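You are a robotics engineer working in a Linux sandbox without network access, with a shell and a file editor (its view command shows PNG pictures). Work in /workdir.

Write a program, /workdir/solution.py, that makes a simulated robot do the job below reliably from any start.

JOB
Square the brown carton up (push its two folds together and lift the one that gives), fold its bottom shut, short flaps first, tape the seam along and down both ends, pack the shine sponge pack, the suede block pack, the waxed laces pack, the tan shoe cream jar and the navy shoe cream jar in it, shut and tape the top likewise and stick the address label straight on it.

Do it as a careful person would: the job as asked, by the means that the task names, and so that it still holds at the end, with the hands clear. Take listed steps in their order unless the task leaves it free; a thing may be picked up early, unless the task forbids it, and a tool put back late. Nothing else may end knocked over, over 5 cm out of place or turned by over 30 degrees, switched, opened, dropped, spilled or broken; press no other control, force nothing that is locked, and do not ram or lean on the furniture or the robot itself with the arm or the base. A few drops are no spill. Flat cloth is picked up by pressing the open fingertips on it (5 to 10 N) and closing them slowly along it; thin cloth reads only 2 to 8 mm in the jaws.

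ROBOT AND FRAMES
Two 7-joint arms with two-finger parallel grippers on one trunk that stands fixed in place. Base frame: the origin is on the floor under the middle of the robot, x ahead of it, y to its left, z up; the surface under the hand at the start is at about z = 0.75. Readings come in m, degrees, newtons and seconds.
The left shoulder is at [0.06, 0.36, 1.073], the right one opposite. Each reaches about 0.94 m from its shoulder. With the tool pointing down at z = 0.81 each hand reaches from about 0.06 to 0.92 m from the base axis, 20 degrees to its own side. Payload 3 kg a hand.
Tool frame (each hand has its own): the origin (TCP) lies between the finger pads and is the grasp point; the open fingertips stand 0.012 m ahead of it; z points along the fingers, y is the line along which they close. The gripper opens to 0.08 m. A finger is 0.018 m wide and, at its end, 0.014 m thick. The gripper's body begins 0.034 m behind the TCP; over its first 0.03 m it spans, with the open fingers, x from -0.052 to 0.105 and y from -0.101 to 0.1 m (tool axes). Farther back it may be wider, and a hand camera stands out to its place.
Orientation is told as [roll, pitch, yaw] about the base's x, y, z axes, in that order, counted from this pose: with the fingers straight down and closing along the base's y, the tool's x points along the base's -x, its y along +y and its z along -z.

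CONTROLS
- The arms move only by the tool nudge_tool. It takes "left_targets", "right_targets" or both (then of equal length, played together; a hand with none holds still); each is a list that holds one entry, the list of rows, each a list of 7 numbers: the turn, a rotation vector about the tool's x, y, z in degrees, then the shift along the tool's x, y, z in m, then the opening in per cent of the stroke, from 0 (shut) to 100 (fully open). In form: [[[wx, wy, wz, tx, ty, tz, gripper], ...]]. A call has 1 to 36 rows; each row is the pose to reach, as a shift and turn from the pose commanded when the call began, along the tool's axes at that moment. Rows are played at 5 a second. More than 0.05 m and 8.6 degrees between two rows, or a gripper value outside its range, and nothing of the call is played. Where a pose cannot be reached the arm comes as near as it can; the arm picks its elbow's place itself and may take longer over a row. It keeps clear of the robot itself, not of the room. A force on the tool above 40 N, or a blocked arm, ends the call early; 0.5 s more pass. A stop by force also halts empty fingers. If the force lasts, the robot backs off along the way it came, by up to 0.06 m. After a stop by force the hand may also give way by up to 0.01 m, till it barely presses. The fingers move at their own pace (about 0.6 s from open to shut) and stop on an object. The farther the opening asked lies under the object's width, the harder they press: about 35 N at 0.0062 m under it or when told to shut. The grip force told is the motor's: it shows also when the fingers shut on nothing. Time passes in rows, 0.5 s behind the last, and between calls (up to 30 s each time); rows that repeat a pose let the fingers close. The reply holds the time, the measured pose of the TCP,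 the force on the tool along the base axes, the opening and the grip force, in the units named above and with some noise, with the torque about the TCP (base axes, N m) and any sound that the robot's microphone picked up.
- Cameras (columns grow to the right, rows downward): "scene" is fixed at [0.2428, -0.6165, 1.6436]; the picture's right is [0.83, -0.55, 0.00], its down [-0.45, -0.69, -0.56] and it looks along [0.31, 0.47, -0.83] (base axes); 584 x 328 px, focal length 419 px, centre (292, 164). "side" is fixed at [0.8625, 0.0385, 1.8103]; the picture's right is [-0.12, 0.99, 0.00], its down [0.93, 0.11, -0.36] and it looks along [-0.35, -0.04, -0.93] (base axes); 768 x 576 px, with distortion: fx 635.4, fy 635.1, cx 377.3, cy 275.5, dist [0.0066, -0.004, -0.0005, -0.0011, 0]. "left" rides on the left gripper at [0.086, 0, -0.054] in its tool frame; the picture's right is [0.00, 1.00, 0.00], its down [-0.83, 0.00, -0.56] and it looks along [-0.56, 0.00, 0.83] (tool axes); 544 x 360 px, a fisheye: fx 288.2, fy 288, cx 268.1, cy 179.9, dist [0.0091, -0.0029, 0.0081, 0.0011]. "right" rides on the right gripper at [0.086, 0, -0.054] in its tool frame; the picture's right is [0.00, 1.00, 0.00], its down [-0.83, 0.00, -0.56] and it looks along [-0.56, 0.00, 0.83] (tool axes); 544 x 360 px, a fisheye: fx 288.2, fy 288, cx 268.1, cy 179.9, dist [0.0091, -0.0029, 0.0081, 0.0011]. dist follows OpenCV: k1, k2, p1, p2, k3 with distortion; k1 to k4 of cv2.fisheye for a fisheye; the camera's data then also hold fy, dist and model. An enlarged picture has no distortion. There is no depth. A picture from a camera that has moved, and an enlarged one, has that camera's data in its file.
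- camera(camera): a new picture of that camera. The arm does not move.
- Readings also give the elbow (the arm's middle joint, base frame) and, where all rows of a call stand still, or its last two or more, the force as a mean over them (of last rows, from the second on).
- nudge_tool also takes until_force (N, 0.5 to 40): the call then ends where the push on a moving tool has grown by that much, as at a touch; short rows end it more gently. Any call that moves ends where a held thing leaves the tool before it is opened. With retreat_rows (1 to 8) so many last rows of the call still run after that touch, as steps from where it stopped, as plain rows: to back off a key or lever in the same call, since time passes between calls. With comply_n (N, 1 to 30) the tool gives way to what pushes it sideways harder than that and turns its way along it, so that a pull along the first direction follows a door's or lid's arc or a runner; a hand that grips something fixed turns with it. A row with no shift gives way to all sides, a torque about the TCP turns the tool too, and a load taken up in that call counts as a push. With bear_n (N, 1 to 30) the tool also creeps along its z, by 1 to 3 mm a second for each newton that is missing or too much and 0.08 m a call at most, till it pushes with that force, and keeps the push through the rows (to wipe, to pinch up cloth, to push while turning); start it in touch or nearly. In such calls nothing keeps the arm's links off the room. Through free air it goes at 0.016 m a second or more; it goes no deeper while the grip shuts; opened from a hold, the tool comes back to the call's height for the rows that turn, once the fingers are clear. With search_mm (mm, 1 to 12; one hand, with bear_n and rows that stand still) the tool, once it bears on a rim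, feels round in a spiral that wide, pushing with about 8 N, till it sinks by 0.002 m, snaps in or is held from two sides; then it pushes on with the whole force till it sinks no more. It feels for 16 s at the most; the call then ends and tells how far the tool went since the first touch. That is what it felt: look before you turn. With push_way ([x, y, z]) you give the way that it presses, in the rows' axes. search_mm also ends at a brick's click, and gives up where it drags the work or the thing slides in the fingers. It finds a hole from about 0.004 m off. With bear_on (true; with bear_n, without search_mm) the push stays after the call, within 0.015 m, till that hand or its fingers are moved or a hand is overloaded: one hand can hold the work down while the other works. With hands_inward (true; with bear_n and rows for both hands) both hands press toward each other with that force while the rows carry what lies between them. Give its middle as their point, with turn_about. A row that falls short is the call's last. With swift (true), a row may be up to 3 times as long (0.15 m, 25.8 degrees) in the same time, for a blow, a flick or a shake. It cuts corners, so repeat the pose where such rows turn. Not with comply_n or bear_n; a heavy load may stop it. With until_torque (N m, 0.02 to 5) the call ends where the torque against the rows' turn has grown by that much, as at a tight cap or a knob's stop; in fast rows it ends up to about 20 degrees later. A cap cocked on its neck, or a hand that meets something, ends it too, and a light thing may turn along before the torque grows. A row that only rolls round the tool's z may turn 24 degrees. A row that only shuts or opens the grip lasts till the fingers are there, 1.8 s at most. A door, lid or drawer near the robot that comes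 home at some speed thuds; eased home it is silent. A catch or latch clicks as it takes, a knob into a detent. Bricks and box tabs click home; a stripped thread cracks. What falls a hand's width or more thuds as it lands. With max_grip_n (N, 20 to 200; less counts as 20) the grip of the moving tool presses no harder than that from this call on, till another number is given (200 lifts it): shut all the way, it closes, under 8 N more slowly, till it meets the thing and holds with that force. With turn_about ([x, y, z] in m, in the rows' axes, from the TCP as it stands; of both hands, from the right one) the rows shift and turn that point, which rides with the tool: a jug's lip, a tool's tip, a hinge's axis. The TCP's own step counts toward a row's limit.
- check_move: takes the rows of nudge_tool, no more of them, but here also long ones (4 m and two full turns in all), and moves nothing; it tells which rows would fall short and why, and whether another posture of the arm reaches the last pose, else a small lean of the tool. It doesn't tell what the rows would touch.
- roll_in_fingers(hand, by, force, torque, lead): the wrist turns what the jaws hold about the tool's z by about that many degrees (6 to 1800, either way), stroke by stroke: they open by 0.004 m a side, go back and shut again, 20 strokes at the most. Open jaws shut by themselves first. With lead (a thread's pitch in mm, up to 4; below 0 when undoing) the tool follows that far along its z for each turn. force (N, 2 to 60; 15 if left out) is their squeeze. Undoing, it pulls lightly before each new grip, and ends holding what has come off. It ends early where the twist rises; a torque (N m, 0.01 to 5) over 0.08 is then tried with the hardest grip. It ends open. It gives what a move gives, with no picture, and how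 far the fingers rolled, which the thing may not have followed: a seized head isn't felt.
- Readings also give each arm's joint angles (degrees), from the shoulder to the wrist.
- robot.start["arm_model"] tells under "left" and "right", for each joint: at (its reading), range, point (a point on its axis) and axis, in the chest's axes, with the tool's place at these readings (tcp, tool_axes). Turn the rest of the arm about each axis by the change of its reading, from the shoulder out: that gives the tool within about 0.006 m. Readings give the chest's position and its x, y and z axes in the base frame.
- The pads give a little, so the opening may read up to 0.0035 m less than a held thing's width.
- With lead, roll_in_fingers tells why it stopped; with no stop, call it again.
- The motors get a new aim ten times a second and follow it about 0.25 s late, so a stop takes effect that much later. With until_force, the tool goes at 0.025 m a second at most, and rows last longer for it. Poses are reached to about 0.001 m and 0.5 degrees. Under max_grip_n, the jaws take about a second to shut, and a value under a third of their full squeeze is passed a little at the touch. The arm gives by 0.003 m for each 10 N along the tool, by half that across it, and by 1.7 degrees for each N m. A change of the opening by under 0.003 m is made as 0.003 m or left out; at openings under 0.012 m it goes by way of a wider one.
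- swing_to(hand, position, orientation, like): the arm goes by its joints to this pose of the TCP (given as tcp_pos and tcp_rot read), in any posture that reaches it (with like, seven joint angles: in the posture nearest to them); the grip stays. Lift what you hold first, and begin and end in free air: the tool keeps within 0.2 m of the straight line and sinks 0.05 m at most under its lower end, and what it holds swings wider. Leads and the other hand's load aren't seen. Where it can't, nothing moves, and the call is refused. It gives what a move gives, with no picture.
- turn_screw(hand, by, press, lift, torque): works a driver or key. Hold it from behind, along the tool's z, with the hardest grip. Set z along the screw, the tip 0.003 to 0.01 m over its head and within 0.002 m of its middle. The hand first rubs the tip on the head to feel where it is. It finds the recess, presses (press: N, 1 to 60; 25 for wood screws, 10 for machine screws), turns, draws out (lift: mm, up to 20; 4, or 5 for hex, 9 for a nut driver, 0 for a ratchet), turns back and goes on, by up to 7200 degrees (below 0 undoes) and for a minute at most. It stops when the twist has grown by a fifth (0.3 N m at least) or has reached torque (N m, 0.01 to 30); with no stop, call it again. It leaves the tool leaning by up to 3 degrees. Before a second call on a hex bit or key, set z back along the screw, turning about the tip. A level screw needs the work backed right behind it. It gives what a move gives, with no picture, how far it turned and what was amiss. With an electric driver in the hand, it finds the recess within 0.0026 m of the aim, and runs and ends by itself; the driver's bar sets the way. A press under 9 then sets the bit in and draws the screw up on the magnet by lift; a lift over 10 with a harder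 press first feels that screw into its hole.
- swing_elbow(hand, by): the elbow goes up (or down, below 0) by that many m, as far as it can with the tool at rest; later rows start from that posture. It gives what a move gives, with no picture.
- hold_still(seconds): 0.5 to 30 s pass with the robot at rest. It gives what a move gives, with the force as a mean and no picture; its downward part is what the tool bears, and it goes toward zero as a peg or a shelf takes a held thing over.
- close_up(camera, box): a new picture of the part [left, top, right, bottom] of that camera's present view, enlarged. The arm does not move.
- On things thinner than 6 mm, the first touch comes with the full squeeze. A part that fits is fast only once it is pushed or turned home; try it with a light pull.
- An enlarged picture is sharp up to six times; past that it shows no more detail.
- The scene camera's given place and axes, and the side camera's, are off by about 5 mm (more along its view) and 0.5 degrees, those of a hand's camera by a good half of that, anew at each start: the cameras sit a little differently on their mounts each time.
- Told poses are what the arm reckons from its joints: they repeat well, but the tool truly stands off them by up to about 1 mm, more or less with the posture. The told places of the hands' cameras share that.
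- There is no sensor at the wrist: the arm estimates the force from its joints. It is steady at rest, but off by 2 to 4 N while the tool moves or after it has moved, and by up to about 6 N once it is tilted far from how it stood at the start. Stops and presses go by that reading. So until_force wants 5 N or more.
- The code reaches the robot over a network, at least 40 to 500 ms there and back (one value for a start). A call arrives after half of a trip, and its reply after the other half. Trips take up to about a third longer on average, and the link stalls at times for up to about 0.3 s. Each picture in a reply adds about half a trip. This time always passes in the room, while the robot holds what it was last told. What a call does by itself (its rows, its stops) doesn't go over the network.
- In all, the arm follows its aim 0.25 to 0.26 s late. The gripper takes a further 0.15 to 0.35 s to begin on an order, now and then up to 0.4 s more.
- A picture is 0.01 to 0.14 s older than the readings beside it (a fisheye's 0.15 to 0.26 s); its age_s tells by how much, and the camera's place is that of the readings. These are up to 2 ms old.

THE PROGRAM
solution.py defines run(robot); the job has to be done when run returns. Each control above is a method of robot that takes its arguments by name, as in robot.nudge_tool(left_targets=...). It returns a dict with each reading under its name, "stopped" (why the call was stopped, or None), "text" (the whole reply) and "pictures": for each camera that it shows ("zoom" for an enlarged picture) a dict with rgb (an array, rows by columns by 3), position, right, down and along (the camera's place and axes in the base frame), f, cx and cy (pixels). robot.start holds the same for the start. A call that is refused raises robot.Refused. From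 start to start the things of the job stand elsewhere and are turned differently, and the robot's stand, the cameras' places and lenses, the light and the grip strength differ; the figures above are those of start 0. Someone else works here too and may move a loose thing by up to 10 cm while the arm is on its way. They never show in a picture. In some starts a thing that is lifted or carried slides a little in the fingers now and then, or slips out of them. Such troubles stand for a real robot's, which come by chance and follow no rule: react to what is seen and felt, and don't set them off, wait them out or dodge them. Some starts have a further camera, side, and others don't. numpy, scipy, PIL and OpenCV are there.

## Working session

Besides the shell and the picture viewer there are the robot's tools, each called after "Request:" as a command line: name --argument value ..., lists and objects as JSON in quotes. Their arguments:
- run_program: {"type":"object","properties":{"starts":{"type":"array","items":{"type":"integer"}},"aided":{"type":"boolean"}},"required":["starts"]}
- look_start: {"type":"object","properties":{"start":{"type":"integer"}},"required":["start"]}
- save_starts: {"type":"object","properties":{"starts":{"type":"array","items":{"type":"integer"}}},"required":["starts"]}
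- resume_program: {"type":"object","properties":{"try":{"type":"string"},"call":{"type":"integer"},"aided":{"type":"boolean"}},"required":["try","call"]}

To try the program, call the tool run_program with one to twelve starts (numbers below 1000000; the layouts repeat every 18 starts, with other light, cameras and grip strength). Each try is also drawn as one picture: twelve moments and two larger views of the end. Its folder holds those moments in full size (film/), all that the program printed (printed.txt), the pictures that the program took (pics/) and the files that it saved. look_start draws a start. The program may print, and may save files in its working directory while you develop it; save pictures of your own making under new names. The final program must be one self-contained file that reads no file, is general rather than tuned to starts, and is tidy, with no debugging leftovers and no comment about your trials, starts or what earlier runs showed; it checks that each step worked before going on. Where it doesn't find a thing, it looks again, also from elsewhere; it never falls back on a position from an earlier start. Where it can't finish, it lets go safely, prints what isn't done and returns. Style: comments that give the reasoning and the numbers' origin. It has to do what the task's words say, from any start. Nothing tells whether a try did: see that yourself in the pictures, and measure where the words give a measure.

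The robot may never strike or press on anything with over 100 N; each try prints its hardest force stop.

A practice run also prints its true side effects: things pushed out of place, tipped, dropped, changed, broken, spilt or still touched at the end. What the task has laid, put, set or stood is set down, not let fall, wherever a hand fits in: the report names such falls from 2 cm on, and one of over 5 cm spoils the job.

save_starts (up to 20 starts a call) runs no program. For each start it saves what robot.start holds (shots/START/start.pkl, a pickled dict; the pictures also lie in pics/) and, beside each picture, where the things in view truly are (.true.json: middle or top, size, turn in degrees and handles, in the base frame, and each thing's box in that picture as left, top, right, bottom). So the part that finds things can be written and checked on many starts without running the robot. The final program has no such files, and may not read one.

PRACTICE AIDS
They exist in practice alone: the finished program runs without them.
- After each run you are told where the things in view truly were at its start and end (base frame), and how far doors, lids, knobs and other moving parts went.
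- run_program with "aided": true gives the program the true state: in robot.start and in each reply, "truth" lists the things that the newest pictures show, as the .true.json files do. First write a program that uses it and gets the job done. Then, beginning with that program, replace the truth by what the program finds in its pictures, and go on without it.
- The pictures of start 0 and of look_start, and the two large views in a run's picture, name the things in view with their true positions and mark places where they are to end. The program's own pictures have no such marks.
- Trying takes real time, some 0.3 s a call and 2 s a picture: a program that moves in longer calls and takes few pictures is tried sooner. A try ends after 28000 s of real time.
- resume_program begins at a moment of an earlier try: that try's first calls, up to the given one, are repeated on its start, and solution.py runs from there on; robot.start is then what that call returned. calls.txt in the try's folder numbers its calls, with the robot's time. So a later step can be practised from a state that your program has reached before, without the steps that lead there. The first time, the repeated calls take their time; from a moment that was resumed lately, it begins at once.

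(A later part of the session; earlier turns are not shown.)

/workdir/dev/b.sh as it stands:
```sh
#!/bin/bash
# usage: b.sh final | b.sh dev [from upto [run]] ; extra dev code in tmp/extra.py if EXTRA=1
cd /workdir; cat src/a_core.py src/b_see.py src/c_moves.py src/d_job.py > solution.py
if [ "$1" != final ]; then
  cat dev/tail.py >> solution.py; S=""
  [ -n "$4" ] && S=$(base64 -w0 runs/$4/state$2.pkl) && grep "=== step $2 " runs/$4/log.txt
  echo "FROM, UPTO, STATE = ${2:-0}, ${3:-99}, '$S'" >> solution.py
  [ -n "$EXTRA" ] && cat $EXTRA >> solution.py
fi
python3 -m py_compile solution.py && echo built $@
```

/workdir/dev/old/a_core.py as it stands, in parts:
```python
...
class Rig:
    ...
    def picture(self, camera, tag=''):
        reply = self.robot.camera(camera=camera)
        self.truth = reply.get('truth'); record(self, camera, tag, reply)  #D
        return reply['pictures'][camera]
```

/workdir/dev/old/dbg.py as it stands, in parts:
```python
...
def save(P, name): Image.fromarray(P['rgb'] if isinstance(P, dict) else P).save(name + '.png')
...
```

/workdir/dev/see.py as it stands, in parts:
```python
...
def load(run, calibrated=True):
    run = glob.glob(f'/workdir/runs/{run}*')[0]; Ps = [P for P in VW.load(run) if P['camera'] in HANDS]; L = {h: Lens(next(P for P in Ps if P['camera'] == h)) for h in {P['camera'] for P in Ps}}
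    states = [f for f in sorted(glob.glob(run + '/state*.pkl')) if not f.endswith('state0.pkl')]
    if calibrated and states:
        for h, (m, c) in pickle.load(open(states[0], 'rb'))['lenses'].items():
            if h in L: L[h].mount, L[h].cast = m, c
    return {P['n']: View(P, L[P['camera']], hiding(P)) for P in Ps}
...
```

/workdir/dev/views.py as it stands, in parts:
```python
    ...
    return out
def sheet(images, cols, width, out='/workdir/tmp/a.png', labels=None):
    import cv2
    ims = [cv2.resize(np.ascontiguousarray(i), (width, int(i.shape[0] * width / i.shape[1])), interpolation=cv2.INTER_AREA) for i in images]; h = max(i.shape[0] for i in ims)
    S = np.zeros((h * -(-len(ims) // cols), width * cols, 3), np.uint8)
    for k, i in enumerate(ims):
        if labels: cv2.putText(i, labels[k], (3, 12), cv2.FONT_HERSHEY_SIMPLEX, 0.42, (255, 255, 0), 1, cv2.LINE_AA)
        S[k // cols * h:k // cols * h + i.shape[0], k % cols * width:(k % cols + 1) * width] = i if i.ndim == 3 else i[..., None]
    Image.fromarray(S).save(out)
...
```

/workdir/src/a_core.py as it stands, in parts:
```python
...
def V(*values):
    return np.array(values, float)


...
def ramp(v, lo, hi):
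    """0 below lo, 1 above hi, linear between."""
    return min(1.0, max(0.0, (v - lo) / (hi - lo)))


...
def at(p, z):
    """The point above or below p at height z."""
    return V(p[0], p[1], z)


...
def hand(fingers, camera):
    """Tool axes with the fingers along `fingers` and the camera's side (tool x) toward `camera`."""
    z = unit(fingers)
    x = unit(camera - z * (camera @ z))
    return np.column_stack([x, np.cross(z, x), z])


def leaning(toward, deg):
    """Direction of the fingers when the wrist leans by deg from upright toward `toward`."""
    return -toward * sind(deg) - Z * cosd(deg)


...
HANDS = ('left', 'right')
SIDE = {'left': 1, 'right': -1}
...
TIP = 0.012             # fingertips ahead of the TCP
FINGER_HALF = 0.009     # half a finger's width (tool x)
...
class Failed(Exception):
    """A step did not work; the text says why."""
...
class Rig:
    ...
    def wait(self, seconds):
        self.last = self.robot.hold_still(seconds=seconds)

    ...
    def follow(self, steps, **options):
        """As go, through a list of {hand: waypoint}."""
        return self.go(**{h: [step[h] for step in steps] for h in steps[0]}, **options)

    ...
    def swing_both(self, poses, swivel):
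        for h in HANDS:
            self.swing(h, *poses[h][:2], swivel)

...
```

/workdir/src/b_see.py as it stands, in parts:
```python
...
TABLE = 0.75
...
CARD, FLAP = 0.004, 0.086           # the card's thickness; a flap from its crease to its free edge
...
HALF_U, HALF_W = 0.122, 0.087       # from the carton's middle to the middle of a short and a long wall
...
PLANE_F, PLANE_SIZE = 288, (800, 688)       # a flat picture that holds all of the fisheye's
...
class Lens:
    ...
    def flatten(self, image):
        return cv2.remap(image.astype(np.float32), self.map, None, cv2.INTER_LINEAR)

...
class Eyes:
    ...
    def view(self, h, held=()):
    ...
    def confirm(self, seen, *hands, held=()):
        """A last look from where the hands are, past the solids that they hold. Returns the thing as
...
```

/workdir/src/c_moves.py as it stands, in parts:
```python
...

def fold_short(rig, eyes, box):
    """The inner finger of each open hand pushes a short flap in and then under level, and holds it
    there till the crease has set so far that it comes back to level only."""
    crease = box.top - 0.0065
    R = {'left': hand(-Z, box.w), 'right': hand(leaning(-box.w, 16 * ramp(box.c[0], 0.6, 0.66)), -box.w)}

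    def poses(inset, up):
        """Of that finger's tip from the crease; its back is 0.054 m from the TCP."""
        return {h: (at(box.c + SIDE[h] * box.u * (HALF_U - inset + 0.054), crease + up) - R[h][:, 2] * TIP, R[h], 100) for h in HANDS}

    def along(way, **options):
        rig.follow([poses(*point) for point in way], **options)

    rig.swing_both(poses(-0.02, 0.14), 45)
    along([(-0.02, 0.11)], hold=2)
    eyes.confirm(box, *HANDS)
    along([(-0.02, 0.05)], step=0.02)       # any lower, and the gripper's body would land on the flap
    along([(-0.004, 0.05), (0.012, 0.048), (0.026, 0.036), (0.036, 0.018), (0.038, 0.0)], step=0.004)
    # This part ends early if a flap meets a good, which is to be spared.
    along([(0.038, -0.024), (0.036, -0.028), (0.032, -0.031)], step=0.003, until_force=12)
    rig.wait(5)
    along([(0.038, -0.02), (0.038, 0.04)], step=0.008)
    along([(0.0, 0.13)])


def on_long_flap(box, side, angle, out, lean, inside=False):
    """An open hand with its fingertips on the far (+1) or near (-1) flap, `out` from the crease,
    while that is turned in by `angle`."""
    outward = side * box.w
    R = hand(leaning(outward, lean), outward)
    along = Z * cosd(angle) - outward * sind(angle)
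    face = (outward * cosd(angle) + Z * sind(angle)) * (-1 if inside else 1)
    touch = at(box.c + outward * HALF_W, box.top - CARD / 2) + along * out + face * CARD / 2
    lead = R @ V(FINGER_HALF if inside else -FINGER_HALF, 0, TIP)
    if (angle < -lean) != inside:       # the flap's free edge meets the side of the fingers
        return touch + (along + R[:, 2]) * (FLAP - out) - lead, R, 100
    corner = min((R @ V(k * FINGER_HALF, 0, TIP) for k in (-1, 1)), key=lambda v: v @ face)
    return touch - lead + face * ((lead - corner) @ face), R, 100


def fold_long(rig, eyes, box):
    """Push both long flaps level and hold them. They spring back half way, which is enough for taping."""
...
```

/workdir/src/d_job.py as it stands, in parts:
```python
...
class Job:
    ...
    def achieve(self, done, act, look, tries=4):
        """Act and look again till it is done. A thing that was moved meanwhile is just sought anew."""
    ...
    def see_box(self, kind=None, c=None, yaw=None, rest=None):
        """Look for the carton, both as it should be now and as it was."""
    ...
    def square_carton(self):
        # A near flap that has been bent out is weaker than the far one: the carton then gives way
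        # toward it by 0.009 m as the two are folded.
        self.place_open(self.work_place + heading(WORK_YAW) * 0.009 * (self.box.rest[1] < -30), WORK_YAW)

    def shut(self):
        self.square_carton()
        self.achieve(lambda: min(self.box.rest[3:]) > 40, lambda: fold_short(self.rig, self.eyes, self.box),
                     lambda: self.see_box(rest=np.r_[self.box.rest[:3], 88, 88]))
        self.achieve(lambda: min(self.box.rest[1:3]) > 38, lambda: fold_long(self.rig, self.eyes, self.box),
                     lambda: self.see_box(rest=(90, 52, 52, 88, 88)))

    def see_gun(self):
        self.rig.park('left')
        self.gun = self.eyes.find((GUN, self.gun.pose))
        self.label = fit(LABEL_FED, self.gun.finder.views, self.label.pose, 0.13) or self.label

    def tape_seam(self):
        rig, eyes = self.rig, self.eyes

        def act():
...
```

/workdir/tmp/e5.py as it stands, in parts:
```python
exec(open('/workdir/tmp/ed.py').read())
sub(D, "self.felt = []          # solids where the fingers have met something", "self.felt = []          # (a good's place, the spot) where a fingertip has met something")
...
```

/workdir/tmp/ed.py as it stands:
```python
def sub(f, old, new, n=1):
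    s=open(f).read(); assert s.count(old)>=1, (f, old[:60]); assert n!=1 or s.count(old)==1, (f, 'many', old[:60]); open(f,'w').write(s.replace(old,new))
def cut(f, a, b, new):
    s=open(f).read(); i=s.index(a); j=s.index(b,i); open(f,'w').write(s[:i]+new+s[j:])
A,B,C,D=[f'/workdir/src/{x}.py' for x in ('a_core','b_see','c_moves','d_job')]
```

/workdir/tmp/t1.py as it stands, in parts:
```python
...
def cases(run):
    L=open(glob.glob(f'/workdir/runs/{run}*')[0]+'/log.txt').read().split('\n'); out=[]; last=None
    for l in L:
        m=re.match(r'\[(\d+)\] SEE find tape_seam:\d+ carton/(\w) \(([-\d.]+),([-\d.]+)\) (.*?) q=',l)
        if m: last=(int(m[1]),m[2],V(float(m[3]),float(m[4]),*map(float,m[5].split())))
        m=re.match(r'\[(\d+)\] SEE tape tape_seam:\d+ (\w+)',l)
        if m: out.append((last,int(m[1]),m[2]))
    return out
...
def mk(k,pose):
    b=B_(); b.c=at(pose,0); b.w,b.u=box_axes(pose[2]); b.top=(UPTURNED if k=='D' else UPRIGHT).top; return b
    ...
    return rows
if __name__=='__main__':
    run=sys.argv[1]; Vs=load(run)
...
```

View /workdir/tmp/a401.png

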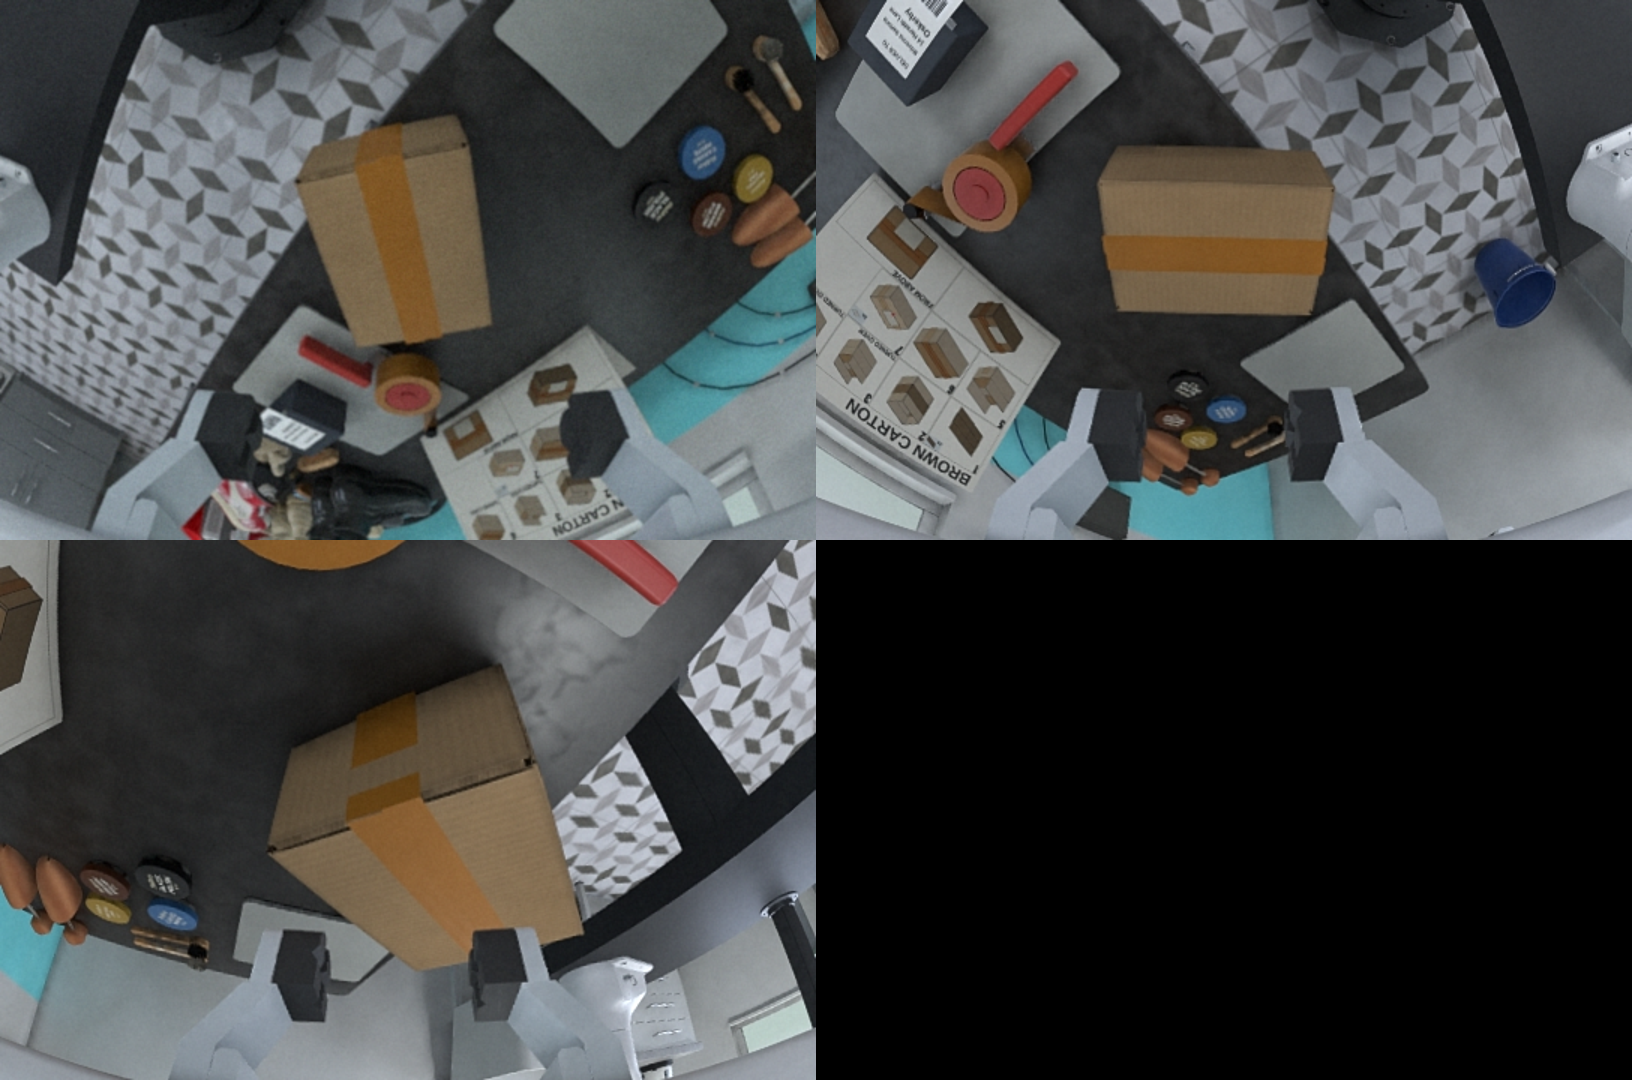

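```bash
cd /workdir; for s in 137 119 105 143 138; do echo "== $s"; sed -n '/=== step 5/,/=== step 6/p;/=== step 9/,$p' runs/065_start$s/log.txt | grep -E "slip|run_tape:(1189|1194|1195|1196|1197|1199)" | grep -v pic | sed -E 's/ q \[[^]]*\]//g; s/ cpu.*//' | cut -c1-170 | head -14; done; grep -n "def run_tape" -A32 solution.py | cut -c1-110 | sed -n '14,33p'
```

```text
== 137
[146] SEE slip tape:1235 [-7.0000e-04  3.1669e+00]
[149] SEE confirm run_tape:1189 carton/D (0.604,0.018) 49.3 89.4 47.8 49.6 89.0 88.8 q=0.59  err 0.4,-0.9mm -0.7 0.3 leftb=89,frontb=46,backb=49,rightb=88
[153] nudge run_tape:1194 t=326.4   | r [0.77,-0.122,1.061] [19,-58,33] F [-1,0,-4] T [-0.1,0.0,-0.0] w 0.0218
[154] nudge run_tape:1195 t=328.8   | r [0.749,-0.105,1.065] [16,-59,36] F [3,-4,-5] T [-0.3,-0.7,-0.2] w 0.0226
[155] nudge run_tape:1196 t=332.4  heard: rip | r [0.75,-0.104,1.122] [17,-59,35] F [0,-3,-5] T [-0.6,-0.7,-0.4] w 0.0226
[156] nudge run_tape:1197 t=334.7  heard: rip | r [0.706,-0.067,1.144] [-12,-59,60] F [3,-2,-1] T [-0.1,-0.5,-0.1] w 0.0226
[158] nudge run_tape:1199 t=340.5  heard: rip, rip | r [0.635,-0.008,1.147] [-10,-60,58] F [1,-2,6] T [0.1,-0.1,0.1] w 0.0218
[367] SEE slip tape:1235 [-7.0000e-04  3.2393e+00]
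[370] SEE confirm run_tape:1189 carton/U (0.604,0.016) 49.3 91.1 50.2 48.7 87.2 86.9 q=0.67  err 2.5,-1.7mm -0.7 2.0 leftt=89,frontt=49,backt=50,rightt=90
[374] nudge run_tape:1194 t=790.5   | r [0.767,-0.126,0.976] [19,-58,33] F [0,-2,-3] T [0.0,0.1,0.2] w 0.0218
[375] nudge run_tape:1195 t=792.9  heard: rip | r [0.748,-0.11,0.98] [17,-59,35] F [3,-3,-2] T [-0.6,-0.5,0.1] w 0.0226
[376] nudge run_tape:1196 t=796.5   | r [0.747,-0.109,1.036] [17,-59,35] F [2,-3,-6] T [-0.4,-0.5,0.0] w 0.0226
[377] nudge run_tape:1197 t=798.9  heard: snap, rip | r [0.705,-0.072,1.058] [-11,-60,59] F [3,-3,-2] T [-0.2,-0.3,0.1] w 0.0226
[379] nudge run_tape:1199 t=804.8  heard: rip | r [0.634,-0.012,1.062] [-12,-60,60] F [1,-5,7] T [-0.2,-0.6,0.3] w 0.0292
== 119
[146] SEE slip tape:1235 [-0.      0.1375]
[149] SEE confirm run_tape:1189 carton/D (0.603,0.015) 49.5 90.3 51.3 49.3 88.7 88.3 q=0.54  err -0.0,0.2mm -0.5 1.2 leftb=90,frontb=47,backb=49,rightb=88
[153] nudge run_tape:1194 t=324.5   | r [0.769,-0.125,1.061] [21,-61,31] F [-3,-2,-6] T [0.2,-0.2,0.1] w 0.022
[154] nudge run_tape:1195 t=326.8   | r [0.75,-0.11,1.065] [17,-62,34] F [2,-4,-6] T [-0.4,-0.9,0.1] w 0.022
[155] nudge run_tape:1196 t=330.4  heard: rip, rip | r [0.75,-0.11,1.122] [18,-62,34] F [1,-5,-6] T [-0.3,-0.9,-0.1] w 0.022
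[156] nudge run_tape:1197 t=332.7  heard: rip | r [0.705,-0.072,1.145] [-13,-62,61] F [1,-5,-1] T [-0.2,-0.7,0.1] w 0.022
[158] nudge run_tape:1199 t=338.5  heard: rip, rip | r [0.634,-0.012,1.147] [-11,-63,60] F [-1,-3,3] T [0.5,-0.1,0.3] w 0.022
[404] FAULT tape:1233 a thing slipped out of the jaws 
[433] SEE slip tape:1235 [-3.000e-04  6.098e-01]
[436] SEE confirm run_tape:1189 carton/U (0.602,0.014) 49.0 91.8 50.5 48.2 89.7 89.8 q=0.68  err 1.6,-1.0mm -1.0 2.7 leftt=88,frontt=49,backt=50,rightt=90
[440] nudge run_tape:1194 t=916.5   | r [0.766,-0.128,0.976] [21,-61,31] F [-1,-1,-4] T [0.1,-0.1,0.2] w 0.022
[441] nudge run_tape:1195 t=918.8  heard: rip | r [0.747,-0.113,0.981] [17,-62,34] F [4,-5,-4] T [-0.3,-0.7,0.3] w 0.022
[442] nudge run_tape:1196 t=922.4  heard: snap, rip, rip | r [0.747,-0.112,1.036] [17,-61,34] F [2,-4,-6] T [-0.4,-0.6,0.2] w 0.022
[443] nudge run_tape:1197 t=924.8  heard: rip | r [0.703,-0.074,1.059] [-13,-62,61] F [1,-5,2] T [-0.3,-0.5,0.2] w 0.022
== 105
[146] SEE slip tape:1235 [0.     0.0303]
[149] SEE confirm run_tape:1189 carton/D (0.580,-0.046) 49.5 89.8 48.5 49.2 88.2 88.7 q=0.51  err -0.7,0.1mm -0.5 0.3 leftb=89,frontb=48,backb=49,rightb=88
[153] nudge run_tape:1194 t=325.2   | r [0.745,-0.187,1.061] [21,-61,31] F [2,-1,-5] T [0.0,0.3,0.2] w 0.022
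[154] nudge run_tape:1195 t=327.6   | r [0.726,-0.171,1.066] [17,-62,35] F [7,-5,-5] T [-0.3,-0.7,-0.1] w 0.022
[155] nudge run_tape:1196 t=331.2  heard: rip, rip | r [0.726,-0.171,1.123] [17,-62,34] F [7,-6,-6] T [-0.6,-0.6,0.1] w 0.022
[156] nudge run_tape:1197 t=333.5  heard: rip | r [0.681,-0.133,1.145] [-12,-62,60] F [5,-4,1] T [-0.1,-0.1,0.1] w 0.022
[158] nudge run_tape:1199 t=339.2  heard: rip, rip | r [0.612,-0.074,1.145] [-11,-63,60] F [4,-2,3] T [0.1,0.3,0.1] w 0.022
[367] SEE slip tape:1235 [-1.000e-04  2.782e-01]
[370] SEE confirm run_tape:1189 carton/U (0.584,-0.045) 50.0 91.3 49.5 47.7 87.6 87.3 q=0.66  err 2.0,-1.3mm 0.0 1.8 leftt=88,backt=50,frontt=49,rightt=90
[374] nudge run_tape:1194 t=788.2   | r [0.748,-0.185,0.976] [21,-61,31] F [2,-1,-6] T [0.2,0.1,0.2] w 0.022
[375] nudge run_tape:1195 t=790.5  heard: rip | r [0.729,-0.171,0.981] [17,-62,35] F [7,-4,-7] T [-0.6,-0.7,0.2] w 0.022
[376] nudge run_tape:1196 t=794.1  heard: snap, rip, rip | r [0.729,-0.17,1.037] [18,-62,34] F [5,-4,-8] T [-0.4,-0.6,0.1] w 0.022
[377] nudge run_tape:1197 t=796.6  heard: rip | r [0.686,-0.132,1.06] [-12,-62,61] F [6,-3,-2] T [-0.0,-0.4,0.2] w 0.022
[379] nudge run_tape:1199 t=802.6  heard: rip, rip | r [0.614,-0.073,1.061] [-11,-62,60] F [4,-2,2] T [0.1,-0.1,0.1] w 0.022
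== 143
[146] SEE slip tape:1235 [-2.00e-04  5.91e-01]
[149] SEE confirm run_tape:1189 carton/D (0.579,-0.045) 50.0 89.3 48.0 49.0 88.8 90.4 q=0.58  err -1.1,-0.3mm -0.0 -0.0 leftb=89,frontb=48,backb=50,rightb=89
[153] nudge run_tape:1194 t=387.0   | r [0.745,-0.185,1.061] [21,-61,31] F [-1,0,-2] T [-0.2,0.0,-0.1] w 0.0218
[154] nudge run_tape:1195 t=389.7   | r [0.726,-0.17,1.066] [18,-61,34] F [4,-3,-3] T [-0.7,-0.7,-0.1] w 0.0224
[155] nudge run_tape:1196 t=393.7  heard: rip, rip | r [0.725,-0.169,1.122] [18,-61,34] F [3,-3,-5] T [-0.6,-0.7,-0.2] w 0.0224
[156] nudge run_tape:1197 t=396.4  heard: rip | r [0.681,-0.133,1.144] [-13,-62,61] F [1,-3,1] T [-0.4,-0.4,-0.1] w 0.0222
[158] nudge run_tape:1199 t=402.8  heard: rip, rip | r [0.61,-0.073,1.147] [-11,-62,60] F [-1,-1,7] T [-0.1,-0.1,-0.1] w 0.0218
[367] SEE slip tape:1235 [-1.000e-04  5.307e-01]
[370] SEE confirm run_tape:1189 carton/U (0.581,-0.044) 50.4 90.5 49.7 48.3 88.1 89.1 q=0.68  err 0.3,-2.4mm 0.4 1.2 backt=51,leftt=90,rightt=90,frontt=50
[374] nudge run_tape:1194 t=939.7   | r [0.746,-0.185,0.975] [21,-61,31] F [-1,0,-4] T [-0.2,0.0,-0.1] w 0.0218
[375] nudge run_tape:1195 t=942.5  heard: rip | r [0.726,-0.169,0.981] [18,-62,34] F [4,-3,-3] T [-0.6,-0.7,-0.0] w 0.0224
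[376] nudge run_tape:1196 t=946.4  heard: snap, rip, rip | r [0.726,-0.168,1.038] [18,-61,34] F [3,-3,-4] T [-0.6,-0.5,0.0] w 0.0224
[377] nudge run_tape:1197 t=949.1  heard: rip | r [0.682,-0.132,1.059] [-13,-62,61] F [3,-2,-1] T [-0.4,-0.3,-0.1] w 0.0224
[379] nudge run_tape:1199 t=955.6  heard: rip, rip | r [0.611,-0.073,1.063] [-11,-63,60] F [1,1,9] T [-0.1,0.1,-0.1] w 0.0218
== 138
[146] SEE slip tape:1235 [-0.      0.8308]
[149] SEE confirm run_tape:1189 carton/D (0.656,-0.048) 49.3 88.2 47.9 48.2 89.6 89.0 q=0.64  err 0.2,0.3mm -0.7 -0.0 leftb=89,frontb=47,backb=49,rightb=90
[153] nudge run_tape:1194 t=389.7   | r [0.821,-0.192,1.061] [20,-61,31] F [0,1,-4] T [-0.4,-0.1,0.2] w 0.0219
[154] nudge run_tape:1195 t=392.4   | r [0.802,-0.176,1.067] [18,-61,34] F [5,-2,-6] T [-0.7,-0.6,0.3] w 0.0221
[155] nudge run_tape:1196 t=396.3  heard: rip, rip | r [0.801,-0.175,1.122] [18,-61,34] F [3,-2,-6] T [-0.9,-0.7,0.2] w 0.0222
[156] nudge run_tape:1197 t=399.0  heard: rip | r [0.758,-0.138,1.145] [-13,-62,60] F [4,-1,-2] T [-0.6,-0.6,0.3] w 0.0222
[158] nudge run_tape:1199 t=405.5  heard: rip, rip | r [0.688,-0.077,1.147] [-10,-62,59] F [1,1,3] T [-0.3,0.1,0.3] w 0.0219
[366] SEE slip tape:1235 [-1.000e-04  8.825e-01]
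[369] SEE confirm run_tape:1189 carton/U (0.657,-0.045) 50.1 92.0 49.8 48.3 88.1 87.8 q=0.70  err 4.8,-3.9mm 0.1 3.6 leftt=88,frontt=49,backt=50,rightt=93
[373] nudge run_tape:1194 t=942.3   | r [0.823,-0.185,0.975] [21,-60,32] F [0,3,-3] T [-0.6,0.1,0.2] w 0.0219
[374] nudge run_tape:1195 t=945.1  heard: rip | r [0.803,-0.17,0.98] [18,-61,34] F [5,-1,-5] T [-0.8,-0.8,0.4] w 0.0222
[375] nudge run_tape:1196 t=949.2  heard: snap, rip, rip | r [0.802,-0.169,1.037] [18,-61,34] F [5,-1,-8] T [-0.5,-0.7,0.4] w 0.0222
[376] nudge run_tape:1197 t=951.9  heard: rip | r [0.759,-0.132,1.059] [-13,-62,62] F [4,-1,-3] T [-0.5,-0.5,0.4] w 0.0222
[378] nudge run_tape:1199 t=958.6  heard: rip, rip | r [0.688,-0.073,1.063] [-10,-62,60] F [3,1,6] T [-0.3,0.1,0.4] w 0.0219
1182-        soft = unit(np.cross(box.w, at(box.c + box.u * along, box.top + up) - normal * ROUND - p))
1183-        return p - 0.0003 * force - 0.0013 * soft * (soft @ force), R
1184-
1185-    # The open left hand comes down astride the seam, one finger on each flap.
1186-    hold, R = at(box.c + box.u * 0.07, box.top), hand(leaning(box.u, 25), box.u)
1187-    rig.swing('left', hold + Z * 0.18 + box.u * 0.03, R, 45)
1188-    rig.go(left=(hold + Z * 0.09, R, 100), hold=1)
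1189-    eyes.confirm(box, 'left')
1190-    rig.go(left=(hold + Z * 0.022,), step=0.008)
1191-    rig.go(left=(hold + Z * 0.008,), step=0.002, hold=2)
1192-    # The elbow is kept level throughout; left alone it would drift till a joint runs out.
1193-    rig.elbow('right', 88)
1194-    rig.go(right=roller(-end - ROLLER - 0.015, -TAIL, -10), step=0.02)
1195-    rig.go(right=pressed(ROUND - end, -TAIL, -90, -10), step=0.004, hold=2)
1196-    rig.go(right=pressed(ROUND - end, -ROUND, -90, -10), step=0.004)
1197-    rig.go(right=[pressed(ROUND - end, -ROUND, facing, 5 + facing / 6) for facing in range(-80, 1, 10)])
1198-    rig.elbow('right', 86)
1199-    rig.go(right=pressed(-0.03, -ROUND, 0, 5), step=0.005)
1200-    rig.elbow('right', 86)
1201-    # The tape holds the flaps now. The left hand makes way, and holds the carton by its far edge.
```

```bash
cd /workdir; cat > tmp/t2.py <<'E'
exec(open('/workdir/tmp/t1.py').read().split("if __name__")[0])
def wall(view,box,s,px=2500):
    # rectified picture of end wall s
    ys=np.arange(-0.07,0.07,1/px); zs=np.arange(box.top+0.01,max(TABLE-0.005,box.top-0.11),-1/px)
    P=at(box.c+s*box.u*(HALF_U+CARD/2),0)+ys[None,:,None]*box.w+zs[:,None,None]*Z
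    q=(P-view.origin)@view.axes; pix=(q[...,:2]/q[...,2:]*PLANE_F+V(*PLANE_SIZE)/2).astype(np.float32)
    im=np.dstack([view.lens.flatten(view.picture['rgb'][...,k]) for k in range(3)])
    out=cv2.remap(im,pix,None,cv2.INTER_CUBIC).clip(0,255)
    out=(out*(200/np.percentile(out,95))).clip(0,255).astype(np.uint8)
    for d in (0,0.02,0.04,0.06): cv2.line(out,(0,int((0.01+d)*px)),(25,int((0.01+d)*px)),(0,255,255),1)
    return cv2.copyMakeBorder(out,0,max(0,305-len(out)),0,0,cv2.BORDER_CONSTANT)[:305]
if __name__=='__main__':
    rows=[]
    for run in sys.argv[1:]:
        Vs=load(run); row=[]
        for (n,k,pose),m,res in cases(run)[:2]:
            box=mk(k,pose)
            for s,v in ((-1,Vs[m]),(1,Vs[n-1])):
                im=np.ascontiguousarray(wall(v,box,s)); cv2.putText(im,f'{run[-3:]} {k} {"start" if s<0 else "end"}',(30,18),0,0.6,(255,255,255),2); row.append(im)
        while len(row)<4: row.append(row[0]*0)
        rows.append(np.hstack(row))
    Image.fromarray(np.vstack(rows)).save('tmp/a.png')
E
python3 tmp/t2.py 065_start137 065_start105 065_start143 065_start138; grep -h "heard" runs/065_start105/log.txt | sed -E 's/\|.*//' | grep -E "tape|snap"
```

```text
[155] nudge run_tape:1196 t=331.2  heard: rip, rip 
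[156] nudge run_tape:1197 t=333.5  heard: rip 
[158] nudge run_tape:1199 t=339.2  heard: rip, rip 
[163] nudge run_tape:1206 t=354.2  heard: rip, rip, rip, rip 
[165] nudge run_tape:1209 t=360.6  heard: rip 
[166] nudge run_tape:1210 t=363.5  heard: rip 
[170] nudge run_tape:1214 t=372.9  heard: snap 
[375] nudge run_tape:1195 t=790.5  heard: rip 
[376] nudge run_tape:1196 t=794.1  heard: snap, rip, rip 
[377] nudge run_tape:1197 t=796.6  heard: rip 
[379] nudge run_tape:1199 t=802.6  heard: rip, rip 
[384] nudge run_tape:1206 t=817.4  heard: rip, rip, rip, rip 
[386] nudge run_tape:1209 t=823.7  heard: rip 
[387] nudge run_tape:1210 t=826.6  heard: rip, snap, rip 
[388] nudge run_tape:1211 t=829.0  heard: snap 
```

View /workdir/tmp/a.png

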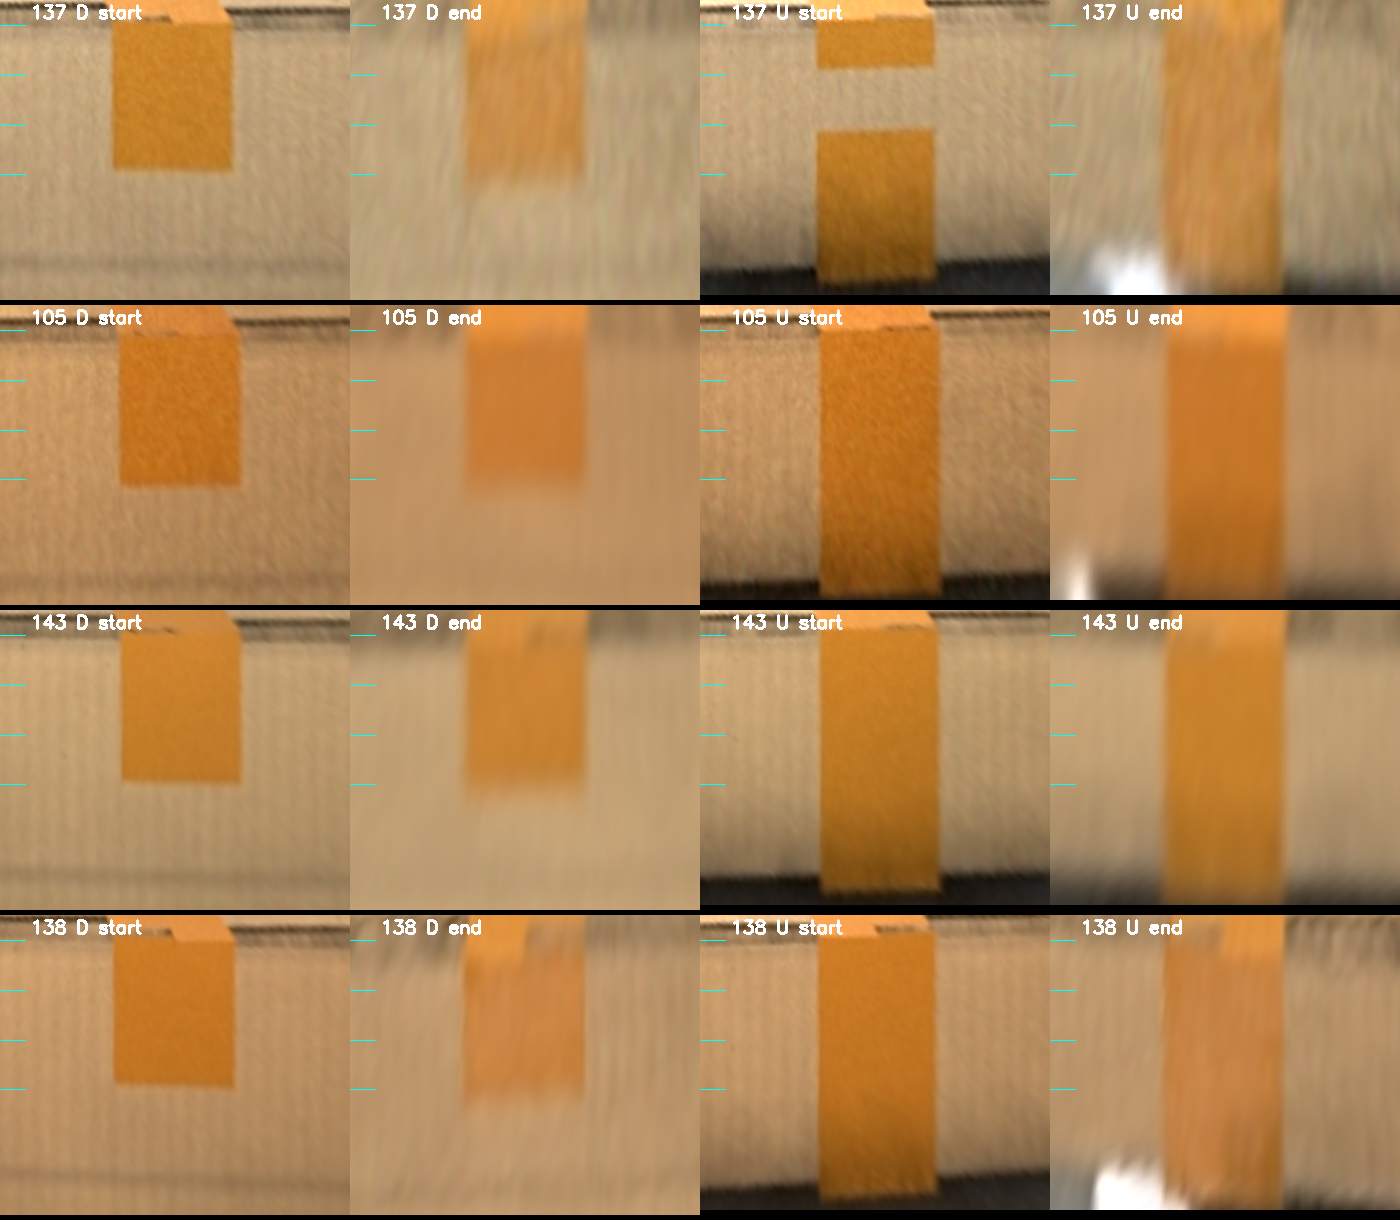

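```bash
cd /workdir; sed -n '374,380p' runs/065_start105/calls.txt | cut -c1-300; for r in $(ls -d runs/06[0-5]_* runs/05[5-9]_*); do f=$r/log.txt; [ -f $f ] || continue; echo "$(basename $r): $(grep -E 'run_tape' $f | grep -E 'nudge' | awk '{ if ($0 ~ /heard/) {s=$0; sub(/.*heard: /,"",s); sub(/ \|.*/,"",s); gsub(/rip/,"r",s); gsub(/snap/,"S",s); gsub(/, /,"",s); printf "%s ", s} else printf ". " }')"; done | cut -c1-150 | grep r | tail -70
```

```text
374 788.2 s nudge_tool
375 790.5 s nudge_tool
376 794.1 s nudge_tool
377 796.6 s nudge_tool
378 798.2 s swing_elbow
379 802.6 s nudge_tool
380 803.5 s swing_elbow
055_start5: 
056_start5: 
057_start19: 
057_start22: 
057_start29: 
057_start34: 
058_start23: 
058_start32: 
058_start37: 
058_start40: 
058_start48: 
058_start52: 
059_start32: 
060_start32: 
061_start32: 
062_start100: . . . . . rr r rr . . . rrrr . r r . . S . . . . r Srr r r . . . rrrr . r rSr S . . 
062_start101: . . . . . rr r rr . . . rrrr . r r . . S 
062_start102: 
063_start103: . . . . . rr . rr . . . rrrr . r r . . S 
063_start104: . . . . . rr r rr . . . rrrr . r rr . . S . . . . r Srr r rr . . . rrrr . r rSr S . . 
063_start105: . . . . . rr r rr . . . rrrr . r r . . S 
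063_start106: . . . . . rr r rr . . . rrrr . r r . . S . . . . r Srr r rr . . . rrrr . r rSr S . . 
063_start107: . . . . . rr r rr . . . rrrr . r rr . . S . . . . r Srr r rr . . . rrrr . r rSr S . . 
063_start108: . . . . . rr r rr . . . rrrr . r r . . S . . . . r Srr r rr . . . rrrr . r rSr rS . . 
063_start109: . . . . . rr r rr . . . rrrr . r r . . S . . . . r Srr r rr . . . rrrr . r rSr S . . 
063_start110: . . . . . rr r rr . . . rrrr . r r . . S 
063_start111: . . . . . rr r rr . . . rrrr . r r . . S 
063_start112: . . . . . rr r rr . . . rrrr . r r . . S . . . . r Srr r rr . . . rrrr . r rSr S . . 
063_start113: . . . . . rr r rr . . . rrrr . r r . . S . . . . r Srr r rr . . . rrrr . r rSr S . . 
063_start114: . . . . . rr r rr . . . rrrr . r r . . S 
064_start119: 
064_start121: 
064_start122: 
064_start124: 
064_start125: 
064_start126: 
064_start127: 
064_start128: 
064_start130: 
064_start131: 
064_start132: 
064_start135: 
065_start105: . . . . . rr r rr . . . rrrr . r r . . S . . . . r Srr r rr . . . rrrr . r rSr S . . 
065_start119: . . . . . rr r rr . . . rrrr . r r . . S . . . . r Srr r rr . . . rrrr . r rSr S . . 
065_start136: . . . . . rr r r . . . rrrr . r r . . S . . . . r Srr r r . . . rrrrr . r rSr S . . 
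065_start137: . . . . . r r rr . . . rrrr . r r . . S . . . . r . Sr r . . . rrrrr . r rSr S . . . . . . r . Sr r . . . rrrrr . r rSr S . . . . . . r 
065_start138: . . . . . rr r rr . . . rrrr . r r . . S . . . . r Srr r rr . . . rrrr . r rSr S . . 
065_start139: . . . . . rr r rr . . . rrrr . r r . . S . . . . r Srr r rr . . . rrrr . r rSr S . . 
065_start140: 
065_start141: . . . . . rr r rr . . . rrrr . r r . . S . . . . r Srr r rr . . . rrrr . r rSr S . . 
065_start142: 
065_start143: . . . . . rr r rr . . . rrrr . r r . . S . . . . r Srr r rr . . . rrrr . r rSr S . . 
065_start144: . . . . . rr r rr . . . rrrr . r r . . S . . . . r Srr r rr . . . rrrr . r rSr S . . 
065_start145: . . . . . rr r rr . . . rrrr . r r . . S . . . . r Srr r rr . . . rrrr . r rSr S . . 
```

```bash
cd /workdir; ls dev tmp | head -150 | tr '\n' ' '; grep -il "tape" dev/* tmp/*.py tmp/*.txt tmp/*.md 2>/dev/null | tr '\n' ' '; python3 - <<'E'
import json
for l in open('/workdir/runs/065_start105/views.json'):
    d=json.loads(l)
    if d['n'] in (361,403):
        for t in d['truth']:
            if 'tape' in t['name'] or 'carton' == t['name'][-6:]: print(d['n'],t)
        print([t['name'] for t in d['truth']])
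E
```

```text
dev: ak.py b.sh base.py cam.py dry.py dry2.py e1.py e10.py e11.py e12.py e13.py e14.py e15.py e16.py e17.py e18.py e19.py e2.py e20.py e21.py e22.py e23.py e24.py e25.py e26.py e27.py e28.py e3.py e4.py e5.py e6.py e7.py e8.py e9.py gun.py job.py kin.py last.sh logs.sh mont.py old see.py sweep.py t_truth.py tail.py views.py  tmp: __pycache__ a.png a401.png a449.png all_scene.png all_side.png b.png c1.py c2.py c3.py drop.py e1.py e2.py e3.py e4.py e5.py ed.py final.py k1.py k2.py k3.py lens_057_start22.pkl lens_057_start29.pkl lens_057_start34.pkl lens_058_start23.pkl lens_058_start32.pkl lens_058_start37.pkl lens_058_start40.pkl lens_058_start48.pkl lens_058_start52.pkl log.txt mc.py p1.py p10.py p11.py p12.py p13.py p14.py p2.pkl p2.py p3.py p4.py p5.py p6.py p7.py p8.py p9.py q1.py q2.py q3.py q4.py src_063 src_064 t1.py t2.py t3.py t4.py t5.py t6.py true_mounts.pkl v1.png v1.py v2.py v3.py dev/dry2.py dev/e10.py dev/e11.py dev/e12.py dev/e22.py dev/t_truth.py dev/tail.py tmp/c1.py tmp/c3.py tmp/final.py tmp/p1.py tmp/p10.py tmp/p12.py tmp/p13.py tmp/p2.py tmp/p4.py tmp/p6.py tmp/p8.py tmp/p9.py tmp/t1.py 361 {'name': 'brown carton', 'centre': [0.638, 0.022, 0.802], 'size': [0.24, 0.101, 0.004], 'yaw': -40.0, 'tilt': 90, 'foot_top_z': [0.752, 0.853]}
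361 {'name': 'red tape gun', 'centre': [0.663, -0.326, 0.788], 'size': [0.307, 0.125, 0.058], 'yaw': -2.0, 'tilt': 0, 'foot_top_z': [0.759, 0.817], 'handles': [[0.57, -0.34, 0.788]]}
361 {'name': 'tape gun board', 'centre': [0.662, -0.437, 0.754], 'size': [0.28, 0.36, 0.009], 'yaw': -92.0, 'tilt': 0, 'foot_top_z': [0.75, 0.759]}
['brown carton', 'shine sponge pack', 'brown carton inside', 'suede block pack', 'waxed laces pack', 'tan shoe cream jar', 'navy shoe cream jar', 'address label', 'red tape gun', 'tape gun board', 'label feeder', 'brown carton right wall', 'brown carton right top flap', 'brown carton back wall', 'brown carton back top flap', 'brown carton right bottom flap']
```

```bash
cd /workdir; cp -r src tmp/src_065; cat > tmp/e.py <<'E'
exec(open('/workdir/tmp/ed.py').read())
cut(C,"def fold_short(rig","def on_long_flap",'''def fold_short(rig, eyes, box):
    """The inner finger of each open hand pushes a short flap in and then under level, and holds it
    there till the crease has set so far that it comes back to level only."""
    crease, far_out = box.top - 0.0065, ramp(box.c[0], 0.6, 0.66)
    R = {'left': hand(-Z, box.w), 'right': hand(leaning(-box.w, 16 * far_out), -box.w)}
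    # A leaning finger pushes with its corner. Off the flap's middle that would shear the carton,
    # and the flaps, which have 0.002 m of play, would land on the long walls.
    middle = {'left': box.c, 'right': box.c + box.w * FINGER_HALF * far_out}

    def poses(inset, up):
        """Of that finger's tip from the crease; its back is 0.054 m from the TCP."""
        return {h: (at(middle[h] + SIDE[h] * box.u * (HALF_U - inset + 0.054), crease + up) - R[h][:, 2] * TIP, R[h], 100)
                for h in HANDS}

    def along(way, **options):
        rig.follow([poses(*point) for point in way], **options)

    rig.swing_both(poses(-0.02, 0.14), 45)
    along([(-0.02, 0.11)], hold=2)
    eyes.confirm(box, *HANDS)
    along([(-0.02, 0.05)], step=0.02)       # any lower, and the gripper's body would land on the flap
    along([(-0.004, 0.05), (0.012, 0.048), (0.026, 0.036), (0.036, 0.018), (0.038, 0.0)], step=0.004)
    along([(0.038, -0.024), (0.036, -0.028), (0.032, -0.031)], step=0.003)
    rig.wait(5)
    along([(0.038, -0.02), (0.038, 0.04)], step=0.008)
    along([(0.0, 0.13)])


''')
cut(D,"    def shut(self):","    def see_gun",'''    def shut(self):
        """A short flap that stands a little above level does not show, but it jams the long ones.
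        So as long as those are up, each try begins with the short flaps."""
        def act():
            if max(self.box.rest[1:3]) < 25:
                fold_short(self.rig, self.eyes, self.box)
                self.see_box(rest=np.r_[self.box.rest[:3], 88, 88])
            if min(self.box.rest[3:]) < 40:
                raise Failed('a short flap is not down')
            fold_long(self.rig, self.eyes, self.box)

        self.square_carton()
        self.achieve(lambda: min(self.box.rest[1:3]) > 38, act, lambda: self.see_box(rest=(90, 52, 52, 88, 88)))

''')
E
python3 tmp/e.py; dev/b.sh dev 4 4 065_start140
```

```text
=== step 4 fold its bottom shut begins after call 96 t=213.4 16:34:05
built dev 4 4 065_start140
```

Request:
resume_program --try "065_start140" --call 96 --aided true

```text
start 140: the program ran to its end; ended at 282 s after 33 calls; force stops 0; side effects: none; picture: runs/066_start140/film.png
truly, at the start (base frame, m): shine sponge pack middle [0.755, 0.224, 0.777], turned -94.0 degrees; brown carton inside top [0.694, 0.013, 0.838], turned -96.0 degrees; suede block pack middle [0.752, 0.329, 0.772], turned 2.0 degrees; waxed laces pack middle [0.65, 0.183, 0.77], turned -1.0 degrees; tan shoe cream jar middle [0.632, 0.341, 0.779], turned -91.0 degrees; navy shoe cream jar middle [0.631, 0.261, 0.779], turned -91.0 degrees; address label middle [0.683, -0.507, 0.834], turned -91.0 degrees; brown carton back bottom flap middle [0.627, -0.15, 0.762], turned to 0.0 degrees (shut 90.0, open 0.0); brown carton right bottom flap middle [0.627, -0.186, 0.755], turned to -0.0 degrees (shut 90.0, open 0.0); brown carton back wall middle [0.72, -0.161, 0.762], turned to 178.0 degrees (shut 90.0, open 0.0); brown carton front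 bottom flap middle [0.645, 0.018, 0.752], turned to 0.0 degrees (shut 90.0, open 0.0); brown carton back top flap middle [0.813, -0.171, 0.762], turned to 0.0 degrees (shut 90.0, open 0.0); brown carton left bottom flap middle [0.653, 0.053, 0.759], turned to 0.0 degrees (shut 90.0, open 0.0); brown carton left wall middle [0.742, 0.043, 0.759], turned to 2.0 degrees (shut 90.0, open 0.0); red tape gun middle [0.758, -0.35, 0.788], turned -1.0 degrees; brown carton front top flap middle [0.832, -0.002, 0.752], turned to 0.0 degrees (shut 90.0, open 0.0)
truly, at the end (base frame, m): brown carton middle [0.597, -0.111, 0.886], turned -40.0 degrees; shine sponge pack middle [0.755, 0.224, 0.777], turned -94.0 degrees; brown carton inside top [0.653, -0.044, 0.931], turned -40.0 degrees; suede block pack middle [0.752, 0.329, 0.772], turned 2.0 degrees; waxed laces pack middle [0.65, 0.183, 0.77], turned -1.0 degrees; tan shoe cream jar middle [0.632, 0.341, 0.779], turned -91.0 degrees; navy shoe cream jar middle [0.631, 0.261, 0.779], turned -91.0 degrees; address label middle [0.683, -0.507, 0.834], turned -91.0 degrees; brown carton front bottom flap middle [0.617, -0.087, 0.967], turned to 46.5 degrees (shut 90.0, open 0.0); label feeder middle [0.709, -0.507, 0.796], turned -91.0 degrees; brown carton right bottom flap middle [0.716, -0.096, 0.933], turned to 89.8 degrees (shut 90.0, open 0.0); red tape gun middle [0.758, -0.35, 0.788], turned -1.0 degrees; tape gun board middle [0.758, -0.435, 0.754], turned -91.0 degrees; brown carton right wall middle [0.748, -0.125, 0.886], turned to 87.7 degrees (shut 90.0, open 0.0); order board middle [0.698, 0.265, 0.754], turned -91.0 degrees
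truly, parts that move: brown carton back bottom flap turns from 90 (shut) to 0 (open) degrees: 0 at the start, -3.2 to 86.2 on the way, 48.8 at the end; brown carton right bottom flap turns from 90 (shut) to 0 (open) degrees: -0 at the start, -0.3 to 150.9 on the way, 89.8 at the end; brown carton back wall turns from 90 (shut) to 0 (open) degrees: 178 at the start, 45 to 178 on the way, 92.3 at the end; brown carton front bottom flap turns from 90 (shut) to 0 (open) degrees: 0 at the start, 0 to 82.7 on the way, 46.5 at the end; brown carton back top flap turns from 90 (shut) to 0 (open) degrees: 0 at the start, 0 to 1.2 on the way, 1.2 at the end; brown carton left bottom flap turns from 90 (shut) to 0 (open) degrees: 0 at the start, -0.4 to 148.4 on the way, 88.9 at the end; brown carton left wall turns from 90 (shut) to 0 (open) degrees: 2 at the start, 2 to 135 on the way, 87.7 at the end; brown carton front top flap turns from 90 (shut) to 0 (open) degrees: 0 at the start, 0 to 1.4 on the way, 1.1 at the end
```

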